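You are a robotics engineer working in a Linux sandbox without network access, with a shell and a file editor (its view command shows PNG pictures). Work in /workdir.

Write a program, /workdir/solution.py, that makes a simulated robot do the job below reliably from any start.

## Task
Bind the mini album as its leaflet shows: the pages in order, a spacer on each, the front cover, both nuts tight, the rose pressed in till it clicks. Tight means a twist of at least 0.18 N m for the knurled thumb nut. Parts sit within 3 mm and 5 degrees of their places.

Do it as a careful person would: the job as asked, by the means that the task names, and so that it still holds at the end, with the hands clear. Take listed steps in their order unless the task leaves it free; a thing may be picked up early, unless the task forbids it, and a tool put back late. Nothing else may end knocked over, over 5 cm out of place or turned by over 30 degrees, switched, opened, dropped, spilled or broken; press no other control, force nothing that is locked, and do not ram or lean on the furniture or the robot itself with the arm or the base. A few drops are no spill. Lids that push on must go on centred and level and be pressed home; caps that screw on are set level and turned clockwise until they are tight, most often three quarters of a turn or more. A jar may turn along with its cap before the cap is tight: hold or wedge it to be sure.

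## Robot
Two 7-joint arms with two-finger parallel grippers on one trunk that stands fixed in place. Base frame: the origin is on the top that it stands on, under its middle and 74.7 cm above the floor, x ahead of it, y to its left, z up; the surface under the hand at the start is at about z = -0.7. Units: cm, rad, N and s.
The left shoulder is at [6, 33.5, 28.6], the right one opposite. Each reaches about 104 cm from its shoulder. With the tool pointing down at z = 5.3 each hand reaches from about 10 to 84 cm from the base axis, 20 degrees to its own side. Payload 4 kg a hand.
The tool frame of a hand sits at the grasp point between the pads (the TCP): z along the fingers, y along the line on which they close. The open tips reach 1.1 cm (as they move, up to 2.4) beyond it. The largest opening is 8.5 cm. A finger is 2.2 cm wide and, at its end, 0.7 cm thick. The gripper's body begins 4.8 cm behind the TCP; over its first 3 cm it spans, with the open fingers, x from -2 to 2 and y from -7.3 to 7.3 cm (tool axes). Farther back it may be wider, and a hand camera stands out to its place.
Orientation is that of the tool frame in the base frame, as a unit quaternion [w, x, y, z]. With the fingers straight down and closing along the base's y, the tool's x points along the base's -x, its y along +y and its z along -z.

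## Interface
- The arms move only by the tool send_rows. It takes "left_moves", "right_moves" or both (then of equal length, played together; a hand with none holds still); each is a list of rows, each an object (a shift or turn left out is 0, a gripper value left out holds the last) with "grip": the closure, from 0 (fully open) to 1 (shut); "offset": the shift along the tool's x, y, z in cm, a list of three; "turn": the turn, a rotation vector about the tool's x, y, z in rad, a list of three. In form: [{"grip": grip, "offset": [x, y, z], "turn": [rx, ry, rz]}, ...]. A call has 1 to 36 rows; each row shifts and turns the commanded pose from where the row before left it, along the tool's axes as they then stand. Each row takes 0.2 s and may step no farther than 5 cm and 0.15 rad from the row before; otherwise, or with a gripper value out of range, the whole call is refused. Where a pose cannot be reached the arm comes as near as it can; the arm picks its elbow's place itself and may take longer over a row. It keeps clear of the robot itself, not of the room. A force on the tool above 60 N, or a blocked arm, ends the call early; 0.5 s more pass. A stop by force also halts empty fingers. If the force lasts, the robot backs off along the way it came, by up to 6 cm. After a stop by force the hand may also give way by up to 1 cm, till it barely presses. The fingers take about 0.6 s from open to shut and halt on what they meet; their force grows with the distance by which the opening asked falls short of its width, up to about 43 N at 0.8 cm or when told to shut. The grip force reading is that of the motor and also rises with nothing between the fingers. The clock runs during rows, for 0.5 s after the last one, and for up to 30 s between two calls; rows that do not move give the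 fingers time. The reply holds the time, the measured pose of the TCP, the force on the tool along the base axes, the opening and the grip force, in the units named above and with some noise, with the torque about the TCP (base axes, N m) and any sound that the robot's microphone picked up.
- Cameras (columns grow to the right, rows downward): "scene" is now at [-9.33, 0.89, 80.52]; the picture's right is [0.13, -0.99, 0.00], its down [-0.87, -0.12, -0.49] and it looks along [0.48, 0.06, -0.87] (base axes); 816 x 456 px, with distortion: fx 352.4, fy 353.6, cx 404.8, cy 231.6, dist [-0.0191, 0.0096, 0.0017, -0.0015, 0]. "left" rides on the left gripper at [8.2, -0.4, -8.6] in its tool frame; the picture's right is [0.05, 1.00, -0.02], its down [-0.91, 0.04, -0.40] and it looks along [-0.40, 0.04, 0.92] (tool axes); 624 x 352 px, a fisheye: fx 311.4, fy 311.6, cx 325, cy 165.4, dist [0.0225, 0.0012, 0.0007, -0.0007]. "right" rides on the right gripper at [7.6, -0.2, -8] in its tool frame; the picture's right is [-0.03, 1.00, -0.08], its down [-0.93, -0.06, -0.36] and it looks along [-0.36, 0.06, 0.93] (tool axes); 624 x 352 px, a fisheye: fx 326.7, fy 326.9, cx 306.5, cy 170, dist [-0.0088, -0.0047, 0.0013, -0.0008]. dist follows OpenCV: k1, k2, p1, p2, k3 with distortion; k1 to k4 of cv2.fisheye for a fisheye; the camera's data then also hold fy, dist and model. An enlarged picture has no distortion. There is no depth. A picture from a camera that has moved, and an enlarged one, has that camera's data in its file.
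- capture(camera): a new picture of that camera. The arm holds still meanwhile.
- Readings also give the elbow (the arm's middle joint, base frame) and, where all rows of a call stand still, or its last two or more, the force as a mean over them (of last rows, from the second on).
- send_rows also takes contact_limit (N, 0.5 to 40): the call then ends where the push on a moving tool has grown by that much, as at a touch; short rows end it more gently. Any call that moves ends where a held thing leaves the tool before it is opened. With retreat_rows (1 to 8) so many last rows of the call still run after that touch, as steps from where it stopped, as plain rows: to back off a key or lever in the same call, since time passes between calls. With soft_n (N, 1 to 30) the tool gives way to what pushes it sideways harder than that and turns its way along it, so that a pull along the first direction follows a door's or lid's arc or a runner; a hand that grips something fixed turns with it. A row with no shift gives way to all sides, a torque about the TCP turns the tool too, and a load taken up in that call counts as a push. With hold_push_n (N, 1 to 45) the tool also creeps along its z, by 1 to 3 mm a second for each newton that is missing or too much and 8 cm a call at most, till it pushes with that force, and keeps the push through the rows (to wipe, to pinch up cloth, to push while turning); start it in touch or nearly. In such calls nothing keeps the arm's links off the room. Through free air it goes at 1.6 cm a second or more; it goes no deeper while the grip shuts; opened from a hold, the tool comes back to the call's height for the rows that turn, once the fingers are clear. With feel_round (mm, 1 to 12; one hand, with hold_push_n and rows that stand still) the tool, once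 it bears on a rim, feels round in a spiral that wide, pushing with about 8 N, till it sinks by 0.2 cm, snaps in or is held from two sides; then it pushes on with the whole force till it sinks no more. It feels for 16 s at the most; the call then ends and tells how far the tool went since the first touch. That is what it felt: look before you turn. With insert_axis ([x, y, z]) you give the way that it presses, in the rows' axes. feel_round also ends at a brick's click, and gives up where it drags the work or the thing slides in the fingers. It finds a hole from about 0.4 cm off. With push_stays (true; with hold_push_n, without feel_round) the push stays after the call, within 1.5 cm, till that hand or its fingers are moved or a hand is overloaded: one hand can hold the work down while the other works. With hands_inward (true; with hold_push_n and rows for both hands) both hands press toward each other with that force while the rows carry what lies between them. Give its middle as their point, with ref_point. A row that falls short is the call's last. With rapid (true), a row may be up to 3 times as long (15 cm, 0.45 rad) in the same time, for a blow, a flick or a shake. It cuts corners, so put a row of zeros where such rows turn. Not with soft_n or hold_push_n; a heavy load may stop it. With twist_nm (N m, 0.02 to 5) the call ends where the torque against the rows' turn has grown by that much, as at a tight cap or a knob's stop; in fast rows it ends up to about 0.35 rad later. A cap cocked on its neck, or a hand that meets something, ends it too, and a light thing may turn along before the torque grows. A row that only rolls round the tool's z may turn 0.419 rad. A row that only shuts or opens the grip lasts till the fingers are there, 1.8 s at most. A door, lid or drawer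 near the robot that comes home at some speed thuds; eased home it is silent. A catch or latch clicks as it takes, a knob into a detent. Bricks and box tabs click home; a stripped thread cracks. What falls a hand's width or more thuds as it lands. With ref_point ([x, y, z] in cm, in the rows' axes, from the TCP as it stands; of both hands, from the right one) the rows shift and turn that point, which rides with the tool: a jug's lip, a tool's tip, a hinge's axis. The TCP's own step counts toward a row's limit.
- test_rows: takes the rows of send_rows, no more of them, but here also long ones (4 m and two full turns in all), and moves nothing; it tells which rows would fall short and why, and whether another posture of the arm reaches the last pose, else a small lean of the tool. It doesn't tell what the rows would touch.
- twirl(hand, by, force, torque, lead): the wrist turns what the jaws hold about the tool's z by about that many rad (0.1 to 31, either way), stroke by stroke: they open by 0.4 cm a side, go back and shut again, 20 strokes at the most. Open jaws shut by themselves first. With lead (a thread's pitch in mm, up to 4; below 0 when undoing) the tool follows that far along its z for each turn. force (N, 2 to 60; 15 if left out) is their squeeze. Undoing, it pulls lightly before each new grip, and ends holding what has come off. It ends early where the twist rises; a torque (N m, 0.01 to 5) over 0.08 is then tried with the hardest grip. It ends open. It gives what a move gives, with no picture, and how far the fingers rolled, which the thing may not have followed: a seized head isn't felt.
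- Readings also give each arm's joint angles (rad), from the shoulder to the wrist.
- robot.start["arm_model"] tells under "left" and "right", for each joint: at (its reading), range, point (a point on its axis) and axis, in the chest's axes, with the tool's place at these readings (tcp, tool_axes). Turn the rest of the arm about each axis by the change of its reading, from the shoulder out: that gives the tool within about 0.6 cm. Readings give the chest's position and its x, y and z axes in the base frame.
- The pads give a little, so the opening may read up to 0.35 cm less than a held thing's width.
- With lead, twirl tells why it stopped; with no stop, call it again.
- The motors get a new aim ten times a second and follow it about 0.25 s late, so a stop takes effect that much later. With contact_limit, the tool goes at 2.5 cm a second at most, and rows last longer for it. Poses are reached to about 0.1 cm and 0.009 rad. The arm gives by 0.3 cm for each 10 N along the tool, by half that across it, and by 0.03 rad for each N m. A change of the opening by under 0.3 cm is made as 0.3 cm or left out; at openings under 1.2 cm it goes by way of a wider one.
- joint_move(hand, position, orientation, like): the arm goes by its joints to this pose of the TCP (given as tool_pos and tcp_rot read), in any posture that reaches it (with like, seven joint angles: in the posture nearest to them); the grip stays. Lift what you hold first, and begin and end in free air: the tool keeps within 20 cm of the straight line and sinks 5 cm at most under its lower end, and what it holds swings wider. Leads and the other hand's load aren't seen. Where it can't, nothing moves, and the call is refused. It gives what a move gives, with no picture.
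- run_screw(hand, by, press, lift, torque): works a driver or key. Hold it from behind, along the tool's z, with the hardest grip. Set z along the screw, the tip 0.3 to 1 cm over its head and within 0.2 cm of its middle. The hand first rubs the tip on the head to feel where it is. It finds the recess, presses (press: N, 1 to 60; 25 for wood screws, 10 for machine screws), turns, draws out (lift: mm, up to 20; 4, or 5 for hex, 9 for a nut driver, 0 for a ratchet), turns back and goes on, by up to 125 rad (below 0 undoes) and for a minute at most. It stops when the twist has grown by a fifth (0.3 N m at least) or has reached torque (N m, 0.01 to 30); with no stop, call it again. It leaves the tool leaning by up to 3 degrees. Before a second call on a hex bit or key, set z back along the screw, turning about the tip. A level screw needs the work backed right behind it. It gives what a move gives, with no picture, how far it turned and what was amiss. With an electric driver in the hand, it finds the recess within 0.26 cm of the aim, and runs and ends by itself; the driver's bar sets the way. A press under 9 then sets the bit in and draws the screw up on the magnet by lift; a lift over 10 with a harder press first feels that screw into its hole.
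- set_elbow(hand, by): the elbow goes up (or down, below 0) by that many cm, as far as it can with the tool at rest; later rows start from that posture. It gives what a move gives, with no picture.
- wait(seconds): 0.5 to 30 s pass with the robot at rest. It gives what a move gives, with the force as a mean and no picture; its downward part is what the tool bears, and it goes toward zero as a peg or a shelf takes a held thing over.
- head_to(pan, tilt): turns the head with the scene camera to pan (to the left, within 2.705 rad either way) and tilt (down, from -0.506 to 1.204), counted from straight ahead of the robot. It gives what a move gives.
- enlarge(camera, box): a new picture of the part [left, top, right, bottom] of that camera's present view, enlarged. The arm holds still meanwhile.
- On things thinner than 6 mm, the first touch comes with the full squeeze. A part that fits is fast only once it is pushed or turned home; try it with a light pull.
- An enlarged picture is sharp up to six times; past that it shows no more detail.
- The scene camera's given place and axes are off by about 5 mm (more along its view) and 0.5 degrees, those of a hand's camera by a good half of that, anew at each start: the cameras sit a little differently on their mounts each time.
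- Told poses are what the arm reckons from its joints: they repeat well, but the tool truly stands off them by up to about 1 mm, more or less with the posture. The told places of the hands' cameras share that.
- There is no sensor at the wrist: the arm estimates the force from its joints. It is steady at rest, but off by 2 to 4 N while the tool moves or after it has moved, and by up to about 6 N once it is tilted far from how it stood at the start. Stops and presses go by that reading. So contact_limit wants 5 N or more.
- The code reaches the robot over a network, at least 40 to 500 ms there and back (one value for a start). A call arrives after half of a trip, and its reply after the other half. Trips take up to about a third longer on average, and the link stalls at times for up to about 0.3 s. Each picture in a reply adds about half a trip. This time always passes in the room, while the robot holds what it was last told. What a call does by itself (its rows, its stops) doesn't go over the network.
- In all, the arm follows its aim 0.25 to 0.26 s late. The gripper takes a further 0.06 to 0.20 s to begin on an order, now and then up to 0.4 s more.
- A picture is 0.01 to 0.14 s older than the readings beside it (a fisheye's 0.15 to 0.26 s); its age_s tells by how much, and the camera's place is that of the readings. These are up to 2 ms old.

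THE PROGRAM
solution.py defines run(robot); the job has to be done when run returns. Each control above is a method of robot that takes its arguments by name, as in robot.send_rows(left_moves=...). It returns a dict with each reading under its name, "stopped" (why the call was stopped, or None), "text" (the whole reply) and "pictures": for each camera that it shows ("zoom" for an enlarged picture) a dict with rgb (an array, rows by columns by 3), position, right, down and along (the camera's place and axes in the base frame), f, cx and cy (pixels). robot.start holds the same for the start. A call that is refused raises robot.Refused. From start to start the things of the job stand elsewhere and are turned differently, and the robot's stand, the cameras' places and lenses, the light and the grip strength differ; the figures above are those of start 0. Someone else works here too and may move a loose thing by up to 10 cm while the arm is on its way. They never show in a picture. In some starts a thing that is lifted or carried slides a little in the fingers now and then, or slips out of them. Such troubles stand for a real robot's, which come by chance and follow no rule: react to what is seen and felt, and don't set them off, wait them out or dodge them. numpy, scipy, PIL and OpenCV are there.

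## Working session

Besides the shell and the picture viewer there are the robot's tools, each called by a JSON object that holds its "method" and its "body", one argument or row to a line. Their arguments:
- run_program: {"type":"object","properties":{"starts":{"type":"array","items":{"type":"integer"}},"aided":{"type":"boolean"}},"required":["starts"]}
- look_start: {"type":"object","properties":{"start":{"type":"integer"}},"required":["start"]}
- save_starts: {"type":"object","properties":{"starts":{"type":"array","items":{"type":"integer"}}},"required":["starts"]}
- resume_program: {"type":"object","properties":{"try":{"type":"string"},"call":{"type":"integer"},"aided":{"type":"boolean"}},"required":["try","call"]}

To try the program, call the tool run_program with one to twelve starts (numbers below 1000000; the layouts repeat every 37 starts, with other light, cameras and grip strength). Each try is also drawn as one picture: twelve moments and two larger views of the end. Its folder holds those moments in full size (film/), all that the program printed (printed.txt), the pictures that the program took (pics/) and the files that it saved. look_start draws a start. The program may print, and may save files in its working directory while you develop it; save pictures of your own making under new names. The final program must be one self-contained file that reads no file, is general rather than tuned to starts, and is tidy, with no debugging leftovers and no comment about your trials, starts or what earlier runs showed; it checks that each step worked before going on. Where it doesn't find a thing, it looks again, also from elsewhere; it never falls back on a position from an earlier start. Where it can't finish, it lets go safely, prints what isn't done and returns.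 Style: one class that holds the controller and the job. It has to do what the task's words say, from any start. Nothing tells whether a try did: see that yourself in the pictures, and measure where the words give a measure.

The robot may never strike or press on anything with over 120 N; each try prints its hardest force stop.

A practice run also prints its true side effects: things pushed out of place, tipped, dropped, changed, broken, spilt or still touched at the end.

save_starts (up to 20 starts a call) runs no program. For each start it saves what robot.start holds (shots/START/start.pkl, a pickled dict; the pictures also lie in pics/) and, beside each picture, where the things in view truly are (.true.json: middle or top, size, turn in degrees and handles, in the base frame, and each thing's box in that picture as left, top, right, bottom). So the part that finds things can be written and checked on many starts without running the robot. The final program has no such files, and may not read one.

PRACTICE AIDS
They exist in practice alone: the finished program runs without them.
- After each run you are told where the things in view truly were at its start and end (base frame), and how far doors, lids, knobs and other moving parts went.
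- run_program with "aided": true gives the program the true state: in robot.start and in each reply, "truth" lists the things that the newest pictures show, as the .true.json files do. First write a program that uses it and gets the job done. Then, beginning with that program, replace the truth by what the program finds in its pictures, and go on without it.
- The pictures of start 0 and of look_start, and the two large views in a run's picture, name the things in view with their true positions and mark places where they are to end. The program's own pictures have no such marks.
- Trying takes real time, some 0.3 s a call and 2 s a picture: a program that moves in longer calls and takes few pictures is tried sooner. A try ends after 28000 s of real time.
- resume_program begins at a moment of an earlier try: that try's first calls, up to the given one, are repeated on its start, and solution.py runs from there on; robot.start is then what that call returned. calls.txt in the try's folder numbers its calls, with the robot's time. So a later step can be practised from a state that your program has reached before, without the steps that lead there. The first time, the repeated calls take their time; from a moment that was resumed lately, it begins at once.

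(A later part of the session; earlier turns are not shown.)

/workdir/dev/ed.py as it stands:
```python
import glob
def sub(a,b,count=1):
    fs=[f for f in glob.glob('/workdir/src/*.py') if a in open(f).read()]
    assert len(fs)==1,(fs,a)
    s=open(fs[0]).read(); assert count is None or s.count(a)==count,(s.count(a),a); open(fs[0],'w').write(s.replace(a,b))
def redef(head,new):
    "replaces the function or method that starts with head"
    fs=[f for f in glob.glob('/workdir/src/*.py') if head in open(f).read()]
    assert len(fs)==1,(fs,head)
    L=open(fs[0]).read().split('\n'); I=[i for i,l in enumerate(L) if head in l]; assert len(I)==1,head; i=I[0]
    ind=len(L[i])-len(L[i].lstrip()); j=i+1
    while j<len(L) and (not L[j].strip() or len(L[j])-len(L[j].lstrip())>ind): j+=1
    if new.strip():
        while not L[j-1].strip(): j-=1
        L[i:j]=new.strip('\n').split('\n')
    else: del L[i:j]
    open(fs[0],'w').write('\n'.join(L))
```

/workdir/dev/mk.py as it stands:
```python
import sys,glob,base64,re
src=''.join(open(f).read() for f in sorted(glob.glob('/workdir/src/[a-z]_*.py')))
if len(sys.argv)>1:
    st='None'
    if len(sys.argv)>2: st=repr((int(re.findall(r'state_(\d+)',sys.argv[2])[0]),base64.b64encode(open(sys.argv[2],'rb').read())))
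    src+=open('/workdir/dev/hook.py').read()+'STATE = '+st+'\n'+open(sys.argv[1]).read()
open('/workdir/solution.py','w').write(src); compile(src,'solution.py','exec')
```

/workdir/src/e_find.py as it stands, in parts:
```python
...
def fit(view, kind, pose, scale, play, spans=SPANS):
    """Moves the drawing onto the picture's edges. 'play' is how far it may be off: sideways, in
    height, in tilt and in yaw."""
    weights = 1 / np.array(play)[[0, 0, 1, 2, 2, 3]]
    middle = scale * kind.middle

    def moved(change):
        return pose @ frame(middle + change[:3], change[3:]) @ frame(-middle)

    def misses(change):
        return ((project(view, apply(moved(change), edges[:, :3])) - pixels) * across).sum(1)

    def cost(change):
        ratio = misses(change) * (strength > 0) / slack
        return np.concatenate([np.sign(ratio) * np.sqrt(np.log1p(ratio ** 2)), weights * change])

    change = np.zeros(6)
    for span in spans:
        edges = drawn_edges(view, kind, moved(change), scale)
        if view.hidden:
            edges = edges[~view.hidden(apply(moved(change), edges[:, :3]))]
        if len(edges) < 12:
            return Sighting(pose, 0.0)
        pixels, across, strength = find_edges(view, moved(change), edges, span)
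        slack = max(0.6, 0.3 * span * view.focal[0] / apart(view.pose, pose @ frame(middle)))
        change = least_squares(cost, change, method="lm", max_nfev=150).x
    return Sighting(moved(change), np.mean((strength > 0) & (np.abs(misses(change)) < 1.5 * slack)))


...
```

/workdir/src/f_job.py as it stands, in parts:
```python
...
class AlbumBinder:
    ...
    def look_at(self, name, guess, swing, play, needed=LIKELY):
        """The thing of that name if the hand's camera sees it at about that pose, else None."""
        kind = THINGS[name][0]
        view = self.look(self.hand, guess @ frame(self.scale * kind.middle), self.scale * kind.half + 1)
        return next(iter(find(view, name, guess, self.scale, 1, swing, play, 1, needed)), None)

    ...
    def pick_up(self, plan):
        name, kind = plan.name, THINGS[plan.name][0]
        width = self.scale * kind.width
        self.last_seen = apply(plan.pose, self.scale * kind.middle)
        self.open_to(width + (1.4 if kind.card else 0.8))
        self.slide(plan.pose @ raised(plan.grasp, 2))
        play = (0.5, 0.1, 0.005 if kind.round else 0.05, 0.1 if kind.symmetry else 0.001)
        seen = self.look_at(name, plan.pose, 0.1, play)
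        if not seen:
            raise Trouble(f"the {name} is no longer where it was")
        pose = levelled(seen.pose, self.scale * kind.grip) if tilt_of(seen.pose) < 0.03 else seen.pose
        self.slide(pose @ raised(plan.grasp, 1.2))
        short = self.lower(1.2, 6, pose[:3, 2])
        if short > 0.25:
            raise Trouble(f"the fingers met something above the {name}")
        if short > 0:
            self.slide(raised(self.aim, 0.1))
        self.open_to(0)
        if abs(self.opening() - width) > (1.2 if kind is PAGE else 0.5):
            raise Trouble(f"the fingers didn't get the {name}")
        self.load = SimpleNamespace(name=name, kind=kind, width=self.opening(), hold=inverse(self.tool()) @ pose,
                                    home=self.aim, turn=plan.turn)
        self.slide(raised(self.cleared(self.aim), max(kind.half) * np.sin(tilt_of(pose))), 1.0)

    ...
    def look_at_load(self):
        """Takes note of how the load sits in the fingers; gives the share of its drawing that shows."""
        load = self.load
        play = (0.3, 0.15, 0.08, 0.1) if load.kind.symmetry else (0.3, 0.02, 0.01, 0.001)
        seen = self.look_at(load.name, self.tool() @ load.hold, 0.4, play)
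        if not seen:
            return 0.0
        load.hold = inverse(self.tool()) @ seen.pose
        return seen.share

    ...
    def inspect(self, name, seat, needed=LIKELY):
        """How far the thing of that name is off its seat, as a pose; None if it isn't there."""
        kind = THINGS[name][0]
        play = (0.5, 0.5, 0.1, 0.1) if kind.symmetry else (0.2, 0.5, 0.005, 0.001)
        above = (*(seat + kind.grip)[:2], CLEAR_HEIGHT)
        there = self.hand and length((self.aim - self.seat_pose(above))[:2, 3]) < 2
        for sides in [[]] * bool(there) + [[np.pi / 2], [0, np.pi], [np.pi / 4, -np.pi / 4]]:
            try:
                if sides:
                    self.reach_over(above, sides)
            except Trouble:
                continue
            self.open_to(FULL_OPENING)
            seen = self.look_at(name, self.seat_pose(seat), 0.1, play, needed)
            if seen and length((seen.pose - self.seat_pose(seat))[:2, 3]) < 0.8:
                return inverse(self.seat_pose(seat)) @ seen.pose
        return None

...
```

```bash
cd /workdir && sed -n 1,160p src/d_draw.py
```

```text
# ---------------------------------------------------------------- drawings of the parts
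# An edge point is a row of: its place, the edge's direction, and on which side the surface is
# brighter when seen from above (1: to the left, -1: to the right, 0: either).

def line(start, end, bright=0, step=0.3):
    start, end = np.array(start, float), np.array(end, float)
    count = max(2, int(length(end - start) / step + 0.43))
    points = start + (np.arange(count)[:, None] + 0.5) / count * (end - start)
    return np.hstack([points, np.tile([*(end - start) / length(end - start), bright], (count, 1))])


def ring(middle, radius, count, bright=0):
    angles = np.linspace(0, 2 * np.pi, count, endpoint=False)
    outward = np.stack([np.cos(angles), np.sin(angles), 0 * angles], 1)
    return np.hstack([middle + radius * outward, np.cross([0, 0, 1], outward), np.full((count, 1), bright)])


def oblong(x0, x1, y0, y1, z, bright=0, corner=0.1):
    return np.vstack([line((x0 + corner, y0, z), (x1 - corner, y0, z), bright),
                      line((x1, y0 + corner, z), (x1, y1 - corner, z), bright),
                      line((x1 - corner, y1, z), (x0 + corner, y1, z), bright),
                      line((x0, y1 - corner, z), (x0, y0 + corner, z), bright)])


def facing(edges, eye):
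    """Which points of an outline lie on a wall that is turned towards the eye."""
    return (np.cross(edges[:, 3:6], [0, 0, 1]) * (eye - edges[:, :3])).sum(1) > 0


def flanks(middle, radius, z0, z1, eye, step):
    """The two upright outlines of a standing cylinder."""
    towards = eye[:2] - middle[:2]
    half = np.arccos(radius / max(length(towards), radius))
    angles = np.arctan2(towards[1], towards[0]) + np.array([half, -half])
    feet = middle[:2] + radius * np.stack([np.cos(angles), np.sin(angles)], 1)
    return np.vstack([line((*foot, z0), (*foot, z1), step=step) for foot in feet])


def not_behind(edges, middle, radius, top, eye):
    """The edge points that a standing cylinder doesn't hide."""
    rays = eye - edges[:, :3]
    shares = np.clip((top - edges[:, 2]) / rays[:, 2], 0, 1)
    nearest = ((middle[:2] - edges[:, :2]) * rays[:, :2]).sum(1) / (length(rays[:, :2]) ** 2 + 1e-9)
    passing = edges[:, :2] + np.clip(nearest, 0, shares)[:, None] * rays[:, :2]
    return edges[length(passing - middle[:2]) > radius]


# The drawings have their origin on the part's top face, midway between the holes; x runs along
# the spine and y from the fore edge to the spine. One measured scale applies to all of them.
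HOLES = np.array([[-3.234, 0, 0], [3.234, 0, 0]])
POST_HEIGHT = 6.32
PITCH = 0.08
NUT_RISE = 0.55         # how far above its seat a nut meets the thread
ORNAMENT = np.array([-0.28, -5.55, 0])
BEZEL = np.array([-0.74, -6.48, 0])
BEZEL_HEIGHT = 0.82


def draw_card(half_spine, fore_edge, back_edge, eye):
    outline = oblong(-half_spine, half_spine, fore_edge, back_edge, 0)
    holes = np.vstack([ring(hole, 0.345, 16) for hole in HOLES])
    return np.vstack([outline[~facing(outline, eye)], holes[facing(holes, eye)]])


def draw_page(eye):
    printed = [oblong(2.636, 4.176, -10.779, -2.218, 0, 1, 0.35), oblong(-4.009, 2.161, -10.777, -6.479, 0, 1),
               *(ring((-3.424, -2.651 - 0.832 * i, 0), 0.235, 8, 1) for i in range(4))]
    return not_behind(np.vstack([draw_card(4.885, -11.456, 1.101, eye), *printed]), ORNAMENT, 1.8, 0.8, eye)


def draw_cover(eye):
    border = [oblong(-4.46, 4.445, -10.955, -2.035, 0, 1, 0.4), oblong(-4.38, 4.365, -10.875, -2.115, 0, -1, 0.4)]
    rims = [ring(BEZEL + (0, 0, BEZEL_HEIGHT), radius, 30) for radius in (1.523, 1.847)]
    return np.vstack([draw_card(5.162, -11.715, 1.369, eye), *border, *rims])


def draw_spacer(eye):
    return np.vstack([oblong(-4.887, 4.887, -1.011, 1.011, 0), *(ring(hole, 0.347, 16, -1) for hole in HOLES)])


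def draw_nut(eye):
    from_below, edge_on = eye[2] < -0.4, abs(eye[2]) < 0.3 * length(eye)
    face, far, mouth, bright = (-0.8, 0, -1.11, 1) if from_below else (0, -0.8, 0, -1)
    rims = np.vstack([ring((0, 0, far), 1.24, 32), ring((0, 0, -1.11), 0.68, 20 * from_below)])
    rest = flanks(np.zeros(2), 1.24, -0.8, 0, eye, 0.07) if edge_on else ring((0, 0, mouth), 0.308, 24, bright)
    return np.vstack([ring((0, 0, face), 1.2, 48), rims[facing(rims, eye)], rest])


def draw_rose(eye):
    from_below, edge_on = eye[2] < -0.7, abs(eye[2]) < 0.5 * length(eye)
    foot, petals = ring((0, 0, -1.38), 1.48, 60), ring((0, 0, 0), 1.43, 20 if edge_on else 60)
    return np.vstack([foot[facing(foot, eye) != from_below], petals[facing(petals, eye) == from_below],
                      flanks(np.zeros(2), 1.48, -1.38, -0.15, eye, 0.15)])


def draw_posts(eye):
    return np.vstack([edges for hole in HOLES
                      for edges in (ring(hole + (0, 0, POST_HEIGHT), 0.185, 16, 1),
                                    flanks(hole, 0.275, POST_HEIGHT - 1.1, POST_HEIGHT - 0.25, eye, 0.1))])


def draw_back(eye):
    dots = [ring((-3.164 + 1.251 * row, -10.453 + 1.251 * (column + row % 2 / 2), 0), 0.302, 8, -1)
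            for row in range(6) for column in range(8 - row % 2)]
    paper = np.vstack([oblong(-4.64, 4.64, -11.214, -1.198, 0, 1), *dots])
    for hole in HOLES:
        paper = not_behind(paper, hole, 0.4, POST_HEIGHT, eye)
    return np.vstack([paper, draw_posts(eye), oblong(-5.162, 5.162, -11.715, 1.369, 0)])


def part_kind(draw, middle, half, thickness=0.0, grip=(0, 0, 0), width=0.0, symmetry=1, swatches=(), stance=np.eye(4)):
    """'half' spans its top face about 'middle'; the fingertips go to 'grip', where it is 'width'
    wide; 'symmetry' is how many turns look alike (0: all); its colour shows at 'swatches'."""
    return SimpleNamespace(draw=draw, middle=np.array(middle, float), half=np.array(half), thickness=thickness,
                           grip=np.array(grip, float), width=width, symmetry=symmetry, holes=HOLES * bool(symmetry),
                           swatches=np.array([(*swatch, 0)[:3] for swatch in swatches]), stance=stance,
                           tipped=bool(tilt_of(stance) > 1), card=min(half) > 4, round=max(half) < 2)


def tipped_kinds(kind, wall, crown):
    """The kinds of a round part that lies upside down and on its side. Its wall is 'wall' high,
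    and 'crown' stands out above its top face."""
    def lying(stance, grip_x, symmetry, swatches):
        def draw(eye):
            edges = kind.draw(apply(inverse(stance), eye))
            return np.hstack([apply(stance, edges[:, :3]), edges[:, 3:6] @ stance[:3, :3].T, edges[:, 6:]])

        return part_kind(draw, (0, 0, 0), kind.half, kind.thickness, (grip_x, 0, 0.12 - kind.thickness), kind.width,
                         symmetry, apply(stance, swatches[:, :3]), stance)

    radius = kind.width / 2
    girth = ring((0, 0, -wall / 2), radius, 30)
    return (lying(frame((0, 0, crown - kind.thickness), (0, np.pi, 0)), 0, 0, ring((0, 0, -wall), 0.9, 10)),
            lying(frame((-wall / 2, 0, radius - kind.thickness), (0, -np.pi / 2, 0)), -0.45, 1,
                  girth[girth[:, 0] > 0.75 * radius]))


SPINE_STRIP = [(x, y) for x in np.linspace(-2.2, 2.2, 5) for y in (0.3, -0.5, -1.3)]
PAGE = part_kind(draw_page, (0, -5.18, 0), (4.89, 6.28), 0.2, ORNAMENT + (0, 0, 0.13), 3.1, 1, SPINE_STRIP)
COVER = part_kind(draw_cover, (0, -5.18, 0), (5.16, 6.54), 0.32, BEZEL + (0, 0, 0.13), 3.7, 1, SPINE_STRIP)
SPACER = part_kind(draw_spacer, (0, 0, 0), (4.89, 1.01), 0.8, (0, 0, -0.64), 2.02, 2,
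                   [(x, y) for x in (-4.2, -2.2, -1.6, 1.6, 2.2, 4.2) for y in (-0.4, 0.4)])
NUT = part_kind(draw_nut, (0, 0, 0), (1.24, 1.24), 1.11, (0, 0, -0.8), 2.4, 0, ring((0, 0, 0), 0.75, 10))
ROSE = part_kind(draw_rose, (0, 0, 0), (1.48, 1.48), 1.38, (0, 0, -0.55), 2.96, 0, ring((0, 0, 0), 0.9, 10))
BACK = part_kind(draw_back, (0, -5.18, 0), (5.16, 6.54), 0.3, swatches=SPINE_STRIP[::3] + SPINE_STRIP[1::3])
POSTS = part_kind(draw_posts, (0, 0, POST_HEIGHT), (3.6, 0.4))

# Each thing's kind and its tint in white light.
GREY, WOOD = (1, 1, 1), (1, 0.82, 0.62)
THINGS = {"red page": (PAGE, (1, 0.28, 0.34)), "orange page": (PAGE, (1, 0.56, 0.3)),
          "green page": (PAGE, (0.62, 1, 0.48)), "blue page": (PAGE, (0.32, 0.58, 1)),
          "purple page": (PAGE, (0.72, 0.46, 1)), "front cover": (COVER, (0.42, 0.95, 0.97)),
          "back cover": (BACK, (0.42, 0.95, 0.97)), "spacer": (SPACER, WOOD),
          "nut": (NUT, (1, 0.74, 0.3)), "rose": (ROSE, (1, 0.55, 0.74))}
PAGES = [name for name, (kind, _) in THINGS.items() if kind is PAGE]
FACES = [("nut", "upturned nut", "nut on its side"), ("rose", "upturned rose", "rose on its side")]
THINGS.update({name: (kind, THINGS[names[0]][1])
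               for names, kinds in zip(FACES, (tipped_kinds(NUT, 0.8, 0), tipped_kinds(ROSE, 1.38, 0.4)))
               for name, kind in zip(names[1:], kinds)})
```

```bash
cd /workdir && python3 - <<'E'
exec(open('dev/ed.py').read())
sub("""    height, in tilt and in yaw.\"\"\"
    weights = 1 / np.array(play)[[0, 0, 1, 2, 2, 3]]
""","""    height, in tilt and in yaw. A drawing that looks alike at every turn keeps its yaw.\"\"\"
    weights = 1 / np.array(play)[[0, 0, 1, 2, 2, 3]] + (0, 0, 0, 0, 0, 0 if kind.symmetry else 1e3)
""")
sub("""        play = (0.5, 0.1, 0.005 if kind.round else 0.05, 0.1 if kind.symmetry else 0.001)
        seen = self.look_at(name, plan.pose, 0.1, play)
""","""        seen = self.look_at(name, plan.pose, 0.1, (0.5, 0.1, 0.005 if kind.round else 0.05, 0.1))
""")
sub("else (0.3, 0.02, 0.01, 0.001)","else (0.3, 0.02, 0.01, 0.1)")
sub("else (0.2, 0.5, 0.005, 0.001)","else (0.2, 0.5, 0.005, 0.1)")
E
awk 'length>120' src/*.py; python3 dev/mk.py dev/full.py
```

```text
(no output)
```

{"method": "run_program", "body": {
  "starts": [137,138,139,140,141,142,143,144,145,146,147,157],
  "aided": true
}}

```text
start 137: the program ran to its end; ended at 1121 s after 640 calls; force stops 0; side effects: none; picture: runs/029_start137/film.png
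truly, at the start (base frame, cm): red album page middle [31.6, 46.8, 1.7], turned -92.0 degrees; spine spacer middle [41.5, -20.1, 0.8], turned 76.0 degrees; orange album page middle [44.5, 30.0, 1.7], turned -92.0 degrees; spine spacer middle [42.1, -24.9, 0.8], turned -95.0 degrees; green album page middle [43.1, -7.5, 1.7], turned -92.0 degrees; spine spacer middle [40.4, -30.4, 0.8], turned -79.0 degrees; blue album page middle [45.1, 46.3, 1.7], turned -92.0 degrees; spine spacer middle [29.0, -19.3, 0.8], turned 77.0 degrees; purple album page middle [31.0, 30.5, 1.7], turned -92.0 degrees; spine spacer middle [29.7, -24.2, 0.8], turned -85.0 degrees; album front cover middle [29.6, -7.8, 1.8], turned -91.0 degrees; knurled thumb nut middle [30.9, -29.8, 1.0], turned 80.0 degrees; knurled thumb nut middle [23.6, -29.0, 1.0], turned 53.0 degrees; resin rose middle [46.9, 17.9, 1.4], turned -92.0 degrees; album leaflet middle [63.9, 37.8, 13.4], turned -91.0 degrees; light box leaflet middle [62.8, -12.0, 13.4], turned -92.0 degrees
truly, at the end (base frame, cm): red album page middle [35.1, 11.5, 1.3], turned -92.0 degrees; spine spacer middle [35.4, 16.9, 1.3], turned 88.0 degrees; orange album page middle [35.1, 11.6, 2.2], turned -93.0 degrees; spine spacer middle [35.4, 17.0, 4.4], turned -93.0 degrees; green album page middle [35.2, 11.5, 3.3], turned -92.0 degrees; spine spacer middle [35.4, 17.0, 5.5], turned -93.0 degrees; blue album page middle [35.2, 11.6, 4.3], turned -93.0 degrees; spine spacer middle [35.3, 16.9, 2.4], turned 88.0 degrees; purple album page middle [35.1, 11.5, 5.3], turned -93.0 degrees; album front cover middle [35.1, 11.5, 6.5], turned -93.0 degrees; knurled thumb nut middle [38.7, 16.8, 6.8], turned 123.0 degrees; knurled thumb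 nut middle [32.0, 17.1, 6.8], turned 5.0 degrees; resin rose middle [34.3, 10.2, 7.4], turned -92.0 degrees

start 138: the program ran to its end; ended at 1284 s after 674 calls; force stops 0; side effects: none; picture: runs/029_start138/film.png
truly, at the start (base frame, cm): red album page middle [23.0, 27.0, 1.4], turned -85.0 degrees; spine spacer middle [43.6, -35.0, 0.6], turned 89.0 degrees; orange album page middle [37.6, 12.3, 1.4], turned -85.0 degrees; spine spacer middle [43.5, -40.4, 0.6], turned 97.0 degrees; green album page middle [40.9, -24.2, 1.4], turned -85.0 degrees; spine spacer middle [42.1, -47.6, 0.6], turned -60.0 degrees; blue album page middle [36.1, 28.2, 1.4], turned -85.0 degrees; spine spacer middle [29.6, -36.5, 0.6], turned 94.0 degrees; purple album page middle [24.4, 11.1, 1.4], turned -85.0 degrees; spine spacer middle [29.0, -42.7, 0.6], turned -95.0 degrees; album front cover middle [28.8, -24.6, 1.5], turned -85.0 degrees; knurled thumb nut middle [34.4, -48.6, 0.7], turned 52.0 degrees; knurled thumb nut middle [24.3, -46.3, 0.7], turned 134.0 degrees; resin rose middle [41.4, 0.8, 1.1], turned -85.0 degrees; album leaflet middle [55.6, 18.9, 11.6], turned -87.0 degrees; light box leaflet middle [61.2, -26.6, 11.6], turned -85.0 degrees
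truly, at the end (base frame, cm): red album page middle [30.8, -6.8, 1.0], turned -85.0 degrees; spine spacer middle [30.3, -1.5, 1.1], turned 95.0 degrees; orange album page middle [30.8, -6.8, 1.9], turned -85.0 degrees; spine spacer middle [30.3, -1.6, 3.0], turned -85.0 degrees; green album page middle [30.8, -6.8, 3.0], turned -85.0 degrees; spine spacer middle [30.3, -1.6, 4.0], turned 95.0 degrees; blue album page middle [30.9, -6.9, 3.9], turned -85.0 degrees; spine spacer middle [30.3, -1.6, 5.1], turned 95.0 degrees; purple album page middle [30.8, -6.9, 5.0], turned -85.0 degrees; spine spacer middle [30.4, -1.5, 2.0], turned -85.0 degrees; album front cover middle [30.9, -6.8, 6.1], turned -85.0 degrees; knurled thumb nut middle [27.0, -1.9, 6.4], turned -139.0 degrees; knurled thumb nut middle [33.6, -1.3, 6.4], turned -147.0 degrees; resin rose middle [30.3, -8.2, 6.9], turned -85.0 degrees
Trying again: the spacer doesn't sit in the fingers as it should.

start 139: the program ran to its end; ended at 1048 s after 656 calls; force stops 0; side effects: none; picture: runs/029_start139/film.png
truly, at the start (base frame, cm): red album page middle [17.1, 47.9, 1.2], turned -82.0 degrees; spine spacer middle [40.6, -14.3, 0.3], turned 91.0 degrees; orange album page middle [32.9, 33.4, 1.2], turned -82.0 degrees; spine spacer middle [39.6, -21.2, 0.3], turned 100.0 degrees; green album page middle [38.3, -4.1, 1.2], turned -82.0 degrees; spine spacer middle [40.0, -27.8, 0.3], turned -73.0 degrees; blue album page middle [30.6, 49.8, 1.2], turned -82.0 degrees; spine spacer middle [24.7, -18.5, 0.3], turned 110.0 degrees; purple album page middle [19.5, 31.5, 1.2], turned -82.0 degrees; spine spacer middle [27.2, -22.9, 0.3], turned 98.0 degrees; album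 front cover middle [24.8, -6.0, 1.3], turned -82.0 degrees; knurled thumb nut middle [30.0, -27.0, 0.5], turned 76.0 degrees; knurled thumb nut middle [25.5, -28.9, 0.5], turned 46.0 degrees; resin rose middle [37.6, 21.8, 0.8], turned -82.0 degrees; album leaflet middle [51.5, 39.7, 11.7], turned -82.0 degrees; light box leaflet middle [58.4, -4.8, 11.7], turned -82.0 degrees
truly, at the end (base frame, cm): red album page middle [27.0, 13.4, 0.8], turned -82.0 degrees; spine spacer middle [26.2, 18.8, 0.8], turned 98.0 degrees; orange album page middle [27.0, 13.4, 1.8], turned -82.0 degrees; spine spacer middle [26.2, 18.8, 3.9], turned 98.0 degrees; green album page middle [27.0, 13.5, 2.8], turned -82.0 degrees; blue album page middle [27.0, 13.5, 3.8], turned -83.0 degrees; purple album page middle [27.0, 13.5, 4.9], turned -82.0 degrees; album front cover middle [27.0, 13.4, 6.0], turned -82.0 degrees; knurled thumb nut middle [22.9, 18.4, 6.4], turned 65.0 degrees; knurled thumb nut middle [29.6, 19.3, 6.4], turned -145.0 degrees; resin rose middle [26.4, 12.0, 6.9], turned -82.0 degrees
Trying again: the right arm has no free way.

start 140: the program ran to its end; ended at 1114 s after 711 calls; force stops 0; side effects: none; picture: runs/029_start140/film.png
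truly, at the start (base frame, cm): red album page middle [22.7, 29.4, 1.2], turned -85.0 degrees; spine spacer middle [41.2, -34.8, 0.4], turned 96.0 degrees; orange album page middle [37.6, 14.4, 1.2], turned -85.0 degrees; spine spacer middle [42.3, -38.6, 0.4], turned -86.0 degrees; green album page middle [41.0, -22.8, 1.2], turned -85.0 degrees; spine spacer middle [42.5, -43.9, 0.4], turned -85.0 degrees; blue album page middle [36.0, 30.6, 1.2], turned -85.0 degrees; spine spacer middle [27.2, -36.7, 0.4], turned 94.0 degrees; purple album page middle [24.2, 13.2, 1.2], turned -85.0 degrees; spine spacer middle [29.3, -40.7, 0.4], turned 95.0 degrees; album front cover middle [26.1, -25.6, 1.3], turned 171.0 degrees; knurled thumb nut middle [30.3, -45.9, 0.5], turned -107.0 degrees; knurled thumb nut middle [24.6, -47.5, 0.5], turned -25.0 degrees; resin rose middle [41.5, 2.8, 0.9], turned -85.0 degrees; album back cover middle [30.7, -5.0, 3.4], turned -85.0 degrees; album work board middle [32.6, -4.8, -0.1], turned -85.0 degrees
truly, at the end (base frame, cm): red album page middle [30.7, -5.0, 0.8], turned -85.0 degrees; spine spacer middle [30.3, 0.4, 0.9], turned 95.0 degrees; orange album page middle [30.8, -5.0, 1.8], turned -85.0 degrees; spine spacer middle [30.3, 0.3, 2.9], turned -85.0 degrees; green album page middle [30.7, -5.0, 2.8], turned -85.0 degrees; spine spacer middle [30.3, 0.4, 3.9], turned -85.0 degrees; blue album page middle [30.7, -5.0, 3.8], turned -85.0 degrees; spine spacer middle [30.2, 0.4, 1.9], turned 95.0 degrees; purple album page middle [30.8, -5.0, 4.8], turned -85.0 degrees; spine spacer middle [30.2, 0.4, 4.9], turned 95.0 degrees; album front cover middle [30.8, -5.0, 6.0], turned -85.0 degrees; knurled thumb nut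 middle [26.9, 0.1, 6.3], turned -108.0 degrees; knurled thumb nut middle [33.6, 0.7, 6.3], turned -127.0 degrees; resin rose middle [30.1, -6.4, 6.8], turned -85.0 degrees
Trying again: the spacer is no longer where it was.
Trying again: the front cover has slipped out of the fingers.

start 141: the program ran to its end; ended at 1000 s after 672 calls; force stops 0; side effects: none; picture: runs/029_start141/film.png
truly, at the start (base frame, cm): red album page middle [36.5, 38.1, 1.7], turned -100.0 degrees; spine spacer middle [38.6, -29.3, 0.8], turned -76.0 degrees; orange album page middle [47.1, 19.5, 1.7], turned -100.0 degrees; spine spacer middle [40.0, -33.9, 0.8], turned -93.0 degrees; green album page middle [40.6, -17.8, 1.7], turned -100.0 degrees; spine spacer middle [36.5, -40.6, 0.8], turned 72.0 degrees; blue album page middle [49.9, 35.8, 1.7], turned -100.0 degrees; spine spacer middle [25.2, -27.0, 0.8], turned 80.0 degrees; purple album page middle [33.7, 21.8, 1.7], turned -100.0 degrees; spine spacer middle [24.3, -32.2, 0.8], turned -124.0 degrees; album front cover middle [27.2, -15.5, 1.8], turned -103.0 degrees; knurled thumb nut middle [28.8, -38.6, 1.0], turned -140.0 degrees; knurled thumb nut middle [20.6, -35.3, 1.0], turned 108.0 degrees; resin rose middle [47.9, 7.1, 1.3], turned -100.0 degrees; light box leaflet middle [59.5, -24.7, 13.4], turned -100.0 degrees; album back cover middle [35.2, 2.4, 3.9], turned -100.0 degrees
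truly, at the end (base frame, cm): red album page middle [35.3, 2.3, 1.2], turned -100.0 degrees; spine spacer middle [36.2, 7.7, 2.4], turned -100.0 degrees; orange album page middle [35.3, 2.3, 2.3], turned -100.0 degrees; spine spacer middle [36.2, 7.6, 4.4], turned -100.0 degrees; green album page middle [35.3, 2.3, 3.3], turned -100.0 degrees; spine spacer middle [36.2, 7.7, 5.5], turned 80.0 degrees; blue album page middle [35.3, 2.3, 4.3], turned -100.0 degrees; spine spacer middle [36.2, 7.6, 1.3], turned 80.0 degrees; purple album page middle [35.2, 2.3, 5.4], turned -100.0 degrees; spine spacer middle [36.2, 7.7, 3.4], turned -100.0 degrees; album front cover middle [35.3, 2.3, 6.5], turned -100.0 degrees; knurled thumb nut middle [39.5, 7.1, 6.8], turned 163.0 degrees; knurled thumb nut middle [32.9, 8.3, 6.8], turned 50.0 degrees; resin rose middle [34.2, 1.1, 7.4], turned -101.0 degrees

start 142: the program ran to its end; ended at 1249 s after 644 calls; force stops 0; side effects: none; picture: runs/029_start142/film.png
truly, at the start (base frame, cm): red album page middle [36.1, 37.6, 1.5], turned -100.0 degrees; spine spacer middle [38.7, -30.4, 0.7], turned 97.0 degrees; orange album page middle [46.7, 18.7, 1.5], turned -100.0 degrees; spine spacer middle [37.5, -36.4, 0.7], turned 90.0 degrees; green album page middle [39.8, -18.9, 1.5], turned -100.0 degrees; spine spacer middle [34.9, -41.6, 0.7], turned 80.0 degrees; blue album page middle [49.6, 35.2, 1.5], turned -100.0 degrees; spine spacer middle [25.5, -28.3, 0.7], turned 77.0 degrees; purple album page middle [33.1, 21.2, 1.5], turned -100.0 degrees; spine spacer middle [22.3, -31.8, 0.7], turned -110.0 degrees; album front cover middle [27.6, -16.7, 1.6], turned -103.0 degrees;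 knurled thumb nut middle [26.0, -37.5, 0.8], turned -124.0 degrees; knurled thumb nut middle [16.8, -36.9, 0.8], turned 141.0 degrees; resin rose middle [47.4, 6.2, 1.2], turned -100.0 degrees; light box leaflet middle [58.6, -25.7, 13.0], turned -100.0 degrees; album leaflet middle [66.6, 18.6, 13.0], turned -100.0 degrees
truly, at the end (base frame, cm): red album page middle [34.6, 1.4, 1.1], turned -100.0 degrees; spine spacer middle [35.6, 6.8, 2.2], turned 80.0 degrees; orange album page middle [34.7, 1.5, 2.1], turned -100.0 degrees; spine spacer middle [35.6, 6.8, 4.3], turned 80.0 degrees; green album page middle [34.6, 1.4, 3.2], turned -100.0 degrees; spine spacer middle [35.6, 6.9, 5.4], turned 80.0 degrees; blue album page middle [34.6, 1.4, 4.2], turned -100.0 degrees; spine spacer middle [35.6, 6.8, 1.2], turned 80.0 degrees; purple album page middle [34.7, 1.4, 5.3], turned -100.0 degrees; spine spacer middle [35.6, 6.8, 3.3], turned -100.0 degrees; album front cover middle [34.7, 1.4, 6.4], turned -100.0 degrees; knurled thumb nut middle [32.2, 7.5, 6.7], turned 179.0 degrees; knurled thumb nut middle [39.0, 6.2, 6.7], turned 84.0 degrees; resin rose middle [33.6, 0.2, 7.3], turned -101.0 degrees

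start 143: the program ran to its end; ended at 983 s after 658 calls; force stops 0; side effects: none; picture: runs/029_start143/film.png
truly, at the start (base frame, cm): red album page middle [34.1, 39.7, 1.4], turned -97.0 degrees; spine spacer middle [39.8, -26.3, 0.5], turned -99.0 degrees; orange album page middle [45.6, 21.4, 1.4], turned -97.0 degrees; spine spacer middle [37.8, -35.1, 0.5], turned 65.0 degrees; green album page middle [40.7, -16.5, 1.4], turned -97.0 degrees; spine spacer middle [37.9, -40.1, 0.5], turned 77.0 degrees; blue album page middle [47.7, 37.9, 1.4], turned -97.0 degrees; spine spacer middle [23.7, -26.0, 0.5], turned -82.0 degrees; purple album page middle [32.0, 23.2, 1.4], turned -97.0 degrees; spine spacer middle [22.8, -32.1, 0.5], turned 72.0 degrees; album front cover middle [27.1, -14.8, 1.5], turned -97.0 degrees; knurled thumb nut middle [29.5, -37.6, 0.7], turned -55.0 degrees; knurled thumb nut middle [19.7, -36.5, 0.7], turned 104.0 degrees; resin rose middle [46.9, 8.9, 1.0], turned -97.0 degrees; album back cover middle [34.4, 3.6, 3.6], turned -97.0 degrees; album work board middle [36.3, 3.3, 0.1], turned -97.0 degrees
truly, at the end (base frame, cm): red album page middle [34.4, 3.5, 0.9], turned -98.0 degrees; spine spacer middle [35.1, 9.0, 1.0], turned -98.0 degrees; orange album page middle [34.4, 3.5, 2.0], turned -98.0 degrees; spine spacer middle [35.1, 8.9, 4.2], turned 82.0 degrees; green album page middle [34.4, 3.6, 3.0], turned -98.0 degrees; spine spacer middle [35.1, 9.0, 5.2], turned -98.0 degrees; blue album page middle [34.5, 3.5, 4.0], turned -98.0 degrees; spine spacer middle [35.1, 8.9, 2.1], turned -98.0 degrees; purple album page middle [34.4, 3.5, 5.1], turned -98.0 degrees; spine spacer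 middle [35.2, 9.0, 3.1], turned 82.0 degrees; album front cover middle [34.4, 3.5, 6.3], turned -98.0 degrees; knurled thumb nut middle [38.5, 8.5, 6.6], turned 77.0 degrees; knurled thumb nut middle [31.7, 9.4, 6.6], turned -14.0 degrees; resin rose middle [33.5, 2.2, 7.2], turned -98.0 degrees
Trying again: the spacer has slipped out of the fingers.

start 144: the program ran to its end; ended at 1211 s after 669 calls; force stops 0; side effects: none; picture: runs/029_start144/film.png
truly, at the start (base frame, cm): red album page middle [28.4, 45.1, 1.2], turned -89.0 degrees; spine spacer middle [43.0, -20.6, 0.4], turned 104.0 degrees; orange album page middle [42.5, 28.4, 1.2], turned -89.0 degrees; spine spacer middle [45.3, -27.4, 0.4], turned -82.0 degrees; green album page middle [43.0, -10.2, 1.2], turned -89.0 degrees; spine spacer middle [43.1, -34.3, 0.4], turned 101.0 degrees; blue album page middle [42.3, 45.3, 1.2], turned -89.0 degrees; spine spacer middle [30.8, -22.7, 0.4], turned 91.0 degrees; purple album page middle [28.6, 28.3, 1.2], turned -89.0 degrees; spine spacer middle [28.1, -28.5, 0.4], turned 79.0 degrees; album front cover middle [30.4, -10.6, 1.3], turned -91.0 degrees; knurled thumb nut middle [32.0, -34.9, 0.5], turned -69.0 degrees; knurled thumb nut middle [23.0, -34.0, 0.5], turned -4.0 degrees; resin rose middle [45.6, 16.1, 0.9], turned -89.0 degrees; album leaflet middle [62.6, 33.5, 13.2], turned -89.0 degrees; light box leaflet middle [62.6, -13.1, 13.2], turned -89.0 degrees
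truly, at the end (base frame, cm): red album page middle [33.9, 9.1, 0.8], turned -90.0 degrees; spine spacer middle [33.8, 14.6, 0.9], turned 90.0 degrees; orange album page middle [33.8, 9.0, 1.8], turned -90.0 degrees; spine spacer middle [33.8, 14.5, 4.1], turned -90.0 degrees; green album page middle [33.9, 9.0, 2.9], turned -90.0 degrees; spine spacer middle [33.8, 14.5, 5.1], turned -90.0 degrees; blue album page middle [33.8, 9.0, 3.9], turned -90.0 degrees; spine spacer middle [33.8, 14.5, 1.9], turned 90.0 degrees; purple album page middle [33.9, 9.0, 5.0], turned -90.0 degrees; spine spacer middle [33.8, 14.5, 3.0], turned 90.0 degrees; album front cover middle [33.9, 9.0, 6.2], turned -90.0 degrees; knurled thumb nut middle [30.3, 14.6, 6.5], turned -37.0 degrees; knurled thumb nut middle [37.3, 14.6, 6.5], turned 113.0 degrees; resin rose middle [33.1, 7.6, 7.1], turned -90.0 degrees
Trying again: the nut is no longer where it was.

start 145: the program ran to its end; ended at 2371 s after 1292 calls; force stops 0; side effects: none; picture: runs/029_start145/film.png
truly, at the start (base frame, cm): red album page middle [31.2, 41.4, 1.6], turned -98.0 degrees; spine spacer middle [35.1, -25.7, 0.8], turned 106.0 degrees; orange album page middle [42.2, 23.4, 1.6], turned -98.0 degrees; spine spacer middle [34.7, -30.2, 0.8], turned -82.0 degrees; green album page middle [37.0, -13.6, 1.6], turned -98.0 degrees; spine spacer middle [35.6, -34.7, 0.8], turned 94.0 degrees; blue album page middle [44.5, 39.6, 1.6], turned -98.0 degrees; spine spacer middle [20.2, -23.4, 0.8], turned 97.0 degrees; purple album page middle [28.9, 25.3, 1.6], turned -98.0 degrees; spine spacer middle [21.1, -29.3, 0.8], turned -93.0 degrees; album front cover middle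 [24.9, -10.5, 1.7], turned -101.0 degrees; knurled thumb nut middle [21.5, -34.3, 0.9], turned -104.0 degrees; knurled thumb nut middle [15.8, -33.0, 0.9], turned 16.0 degrees; resin rose middle [43.4, 11.2, 1.3], turned -98.0 degrees; light box leaflet middle [56.1, -20.1, 12.8], turned -98.0 degrees; album leaflet middle [61.8, 25.4, 12.8], turned -100.0 degrees
truly, at the end (base frame, cm): red album page middle [31.0, 6.1, 1.2], turned -98.0 degrees; spine spacer middle [31.9, 11.4, 2.3], turned 81.0 degrees; orange album page middle [31.1, 6.1, 2.2], turned -99.0 degrees; spine spacer middle [31.9, 11.4, 4.4], turned -99.0 degrees; green album page middle [31.0, 6.1, 3.2], turned -99.0 degrees; spine spacer middle [31.8, 11.4, 5.4], turned -99.0 degrees; blue album page middle [31.1, 6.1, 4.2], turned -99.0 degrees; spine spacer middle [31.8, 11.4, 1.3], turned 81.0 degrees; purple album page middle [31.0, 6.1, 5.2], turned -99.0 degrees; spine spacer middle [31.8, 11.4, 3.3], turned -99.0 degrees; album front cover middle [31.1, 6.1, 6.4], turned -98.0 degrees; knurled thumb nut middle [28.5, 11.9, 6.7], turned 108.0 degrees; knurled thumb nut middle [35.2, 10.9, 6.7], turned 146.0 degrees; resin rose middle [43.4, 11.2, 1.3], turned -98.0 degrees
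Trying again: the red page has slipped out of the fingers.
Trying again: no rose is to be seen within reach.
Trying again: no rose is to be seen within reach.
Trying again: no rose is to be seen within reach.
Trying again: no rose is to be seen within reach.
Trying again: no rose is to be seen within reach.
Trying again: no rose is to be seen within reach.
Trying again: no rose is to be seen within reach.
Trying again: no rose is to be seen within reach.
Trying again: no rose is to be seen within reach.
Trying again: no rose is to be seen within reach.
Trying again: no rose is to be seen within reach.
GIVING UP no rose is to be seen within reach

start 146: the program ran to its end; ended at 1117 s after 641 calls; force stops 0; side effects: none; picture: runs/029_start146/film.png
truly, at the start (base frame, cm): red album page middle [24.4, 28.6, 1.2], turned -81.0 degrees; spine spacer middle [50.0, -34.2, 0.4], turned 110.0 degrees; orange album page middle [40.5, 14.1, 1.2], turned -81.0 degrees; spine spacer middle [50.4, -39.5, 0.4], turned -68.0 degrees; green album page middle [46.4, -23.8, 1.2], turned -81.0 degrees; spine spacer middle [48.6, -46.5, 0.4], turned 95.0 degrees; blue album page middle [38.0, 30.7, 1.2], turned -81.0 degrees; spine spacer middle [32.9, -39.1, 0.4], turned 100.0 degrees; purple album page middle [26.9, 12.0, 1.2], turned -81.0 degrees; spine spacer middle [34.2, -42.8, 0.4], turned -84.0 degrees; album front cover middle [34.5, -25.8, 1.3], turned -80.0 degrees; knurled thumb nut middle [36.1, -46.3, 0.5], turned -166.0 degrees; knurled thumb nut middle [32.2, -50.9, 0.5], turned 6.0 degrees; resin rose middle [45.3, 2.4, 0.9], turned -81.0 degrees; album leaflet middle [59.5, 20.4, 13.2], turned -81.0 degrees; album work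 board middle [36.6, -5.9, -0.1], turned -81.0 degrees
truly, at the end (base frame, cm): red album page middle [34.7, -6.2, 0.8], turned -82.0 degrees; spine spacer middle [33.9, -0.8, 1.9], turned -82.0 degrees; orange album page middle [34.7, -6.2, 1.8], turned -82.0 degrees; spine spacer middle [33.9, -0.8, 4.0], turned 98.0 degrees; green album page middle [34.6, -6.2, 2.8], turned -82.0 degrees; spine spacer middle [33.9, -0.8, 5.1], turned 98.0 degrees; blue album page middle [34.7, -6.2, 3.9], turned -82.0 degrees; spine spacer middle [33.9, -0.7, 0.9], turned 98.0 degrees; purple album page middle [34.7, -6.2, 4.9], turned -82.0 degrees; spine spacer middle [33.9, -0.8, 3.0], turned -82.0 degrees; album front cover middle [34.7, -6.2, 6.1], turned -82.0 degrees; knurled thumb nut middle [30.5, -1.2, 6.5], turned 174.0 degrees; knurled thumb nut middle [37.3, -0.2, 6.5], turned -9.0 degrees; resin rose middle [34.2, -7.7, 7.0], turned -82.0 degrees
Trying again: the spacer is no longer where it was.

start 147: the program ran to its end; ended at 1121 s after 662 calls; force stops 0; side effects: none; picture: runs/029_start147/film.png
truly, at the start (base frame, cm): red album page middle [27.4, 45.4, 2.0], turned -93.0 degrees; spine spacer middle [37.3, -18.9, 1.2], turned 80.0 degrees; orange album page middle [39.9, 28.4, 2.0], turned -93.0 degrees; spine spacer middle [35.5, -25.5, 1.2], turned 82.0 degrees; green album page middle [37.9, -8.9, 2.0], turned -93.0 degrees; spine spacer middle [36.7, -32.3, 1.2], turned -83.0 degrees; blue album page middle [40.8, 44.7, 2.0], turned -93.0 degrees; spine spacer middle [24.9, -20.0, 1.2], turned 78.0 degrees; purple album page middle [26.5, 29.1, 2.0], turned -93.0 degrees; spine spacer middle [23.4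, -26.0, 1.2], turned 77.0 degrees; album front cover middle [25.3, -7.9, 2.1], turned -85.0 degrees; knurled thumb nut middle [26.2, -31.9, 1.3], turned -79.0 degrees; knurled thumb nut middle [18.5, -32.2, 1.3], turned 179.0 degrees; resin rose middle [42.1, 16.3, 1.7], turned -93.0 degrees; light box leaflet middle [57.5, -13.8, 12.2], turned -93.0 degrees; album leaflet middle [58.8, 31.9, 12.2], turned -91.0 degrees
truly, at the end (base frame, cm): red album page middle [30.3, 10.2, 1.6], turned -93.0 degrees; spine spacer middle [30.6, 15.6, 1.6], turned 87.0 degrees; orange album page middle [30.3, 10.2, 2.6], turned -93.0 degrees; spine spacer middle [30.7, 15.5, 4.7], turned 87.0 degrees; green album page middle [30.3, 10.2, 3.6], turned -93.0 degrees; spine spacer middle [30.7, 15.6, 5.7], turned 87.0 degrees; blue album page middle [30.3, 10.1, 4.6], turned -93.0 degrees; spine spacer middle [30.6, 15.6, 2.7], turned 87.0 degrees; purple album page middle [30.4, 10.1, 5.6], turned -93.0 degrees; spine spacer middle [30.6, 15.6, 3.7], turned 87.0 degrees; album front cover middle [30.3, 10.1, 6.8], turned -94.0 degrees; knurled thumb nut middle [27.3, 15.7, 7.1], turned 64.0 degrees; knurled thumb nut middle [34.0, 15.3, 7.1], turned -37.0 degrees; resin rose middle [29.5, 8.8, 7.6], turned -94.0 degrees
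Trying again: the spacer is no longer where it was.

start 157: the program ran to its end; ended at 1232 s after 721 calls; force stops 0; side effects: none; picture: runs/029_start157/film.png
truly, at the start (base frame, cm): red album page middle [20.1, 50.4, 1.9], turned -81.0 degrees; spine spacer middle [43.4, -8.8, 1.1], turned 94.0 degrees; orange album page middle [35.5, 36.7, 1.9], turned -81.0 degrees; spine spacer middle [45.1, -16.0, 1.1], turned -70.0 degrees; green album page middle [41.2, 0.4, 1.9], turned -81.0 degrees; spine spacer middle [45.3, -21.8, 1.1], turned 82.0 degrees; blue album page middle [33.1, 52.5, 1.9], turned -81.0 degrees; spine spacer middle [28.0, -14.5, 1.1], turned -86.0 degrees; purple album page middle [22.5, 34.6, 1.9], turned -81.0 degrees; spine spacer middle [31.5, -17.6, 1.1], turned 97.0 degrees; album front cover middle [28.2, -1.6, 2.0], turned -81.0 degrees; knurled thumb nut middle [36.1, -23.0, 1.2], turned 19.0 degrees; knurled thumb nut middle [29.6, -22.0, 1.2], turned -65.0 degrees; resin rose middle [40.1, 25.5, 1.6], turned -81.0 degrees; light box leaflet middle [61.6, -0.6, 12.3], turned -81.0 degrees; album work board middle [31.9, 17.5, 0.7], turned -81.0 degrees
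truly, at the end (base frame, cm): red album page middle [30.0, 17.2, 1.5], turned -81.0 degrees; spine spacer middle [29.3, 22.4, 1.6], turned 98.0 degrees; orange album page middle [30.0, 17.2, 2.5], turned -82.0 degrees; spine spacer middle [29.3, 22.4, 4.6], turned -82.0 degrees; green album page middle [30.0, 17.2, 3.5], turned -82.0 degrees; spine spacer middle [29.3, 22.4, 5.6], turned 99.0 degrees; blue album page middle [29.9, 17.2, 4.5], turned -82.0 degrees; spine spacer middle [29.3, 22.4, 2.6], turned -82.0 degrees; purple album page middle [30.0, 17.2, 5.5], turned -82.0 degrees; spine spacer middle [29.2, 22.4, 3.6], turned 98.0 degrees; album front cover middle [30.1, 17.3, 6.6], turned -81.0 degrees; knurled thumb nut middle [32.5, 22.9, 6.9], turned -3.0 degrees; knurled thumb nut middle [26.0, 22.0, 6.9], turned -87.0 degrees; resin rose middle [29.6, 15.8, 7.4], turned -81.0 degrees
Trying again: the orange page doesn't go onto the posts.
Trying again: the front cover has slipped out of the fingers.
```

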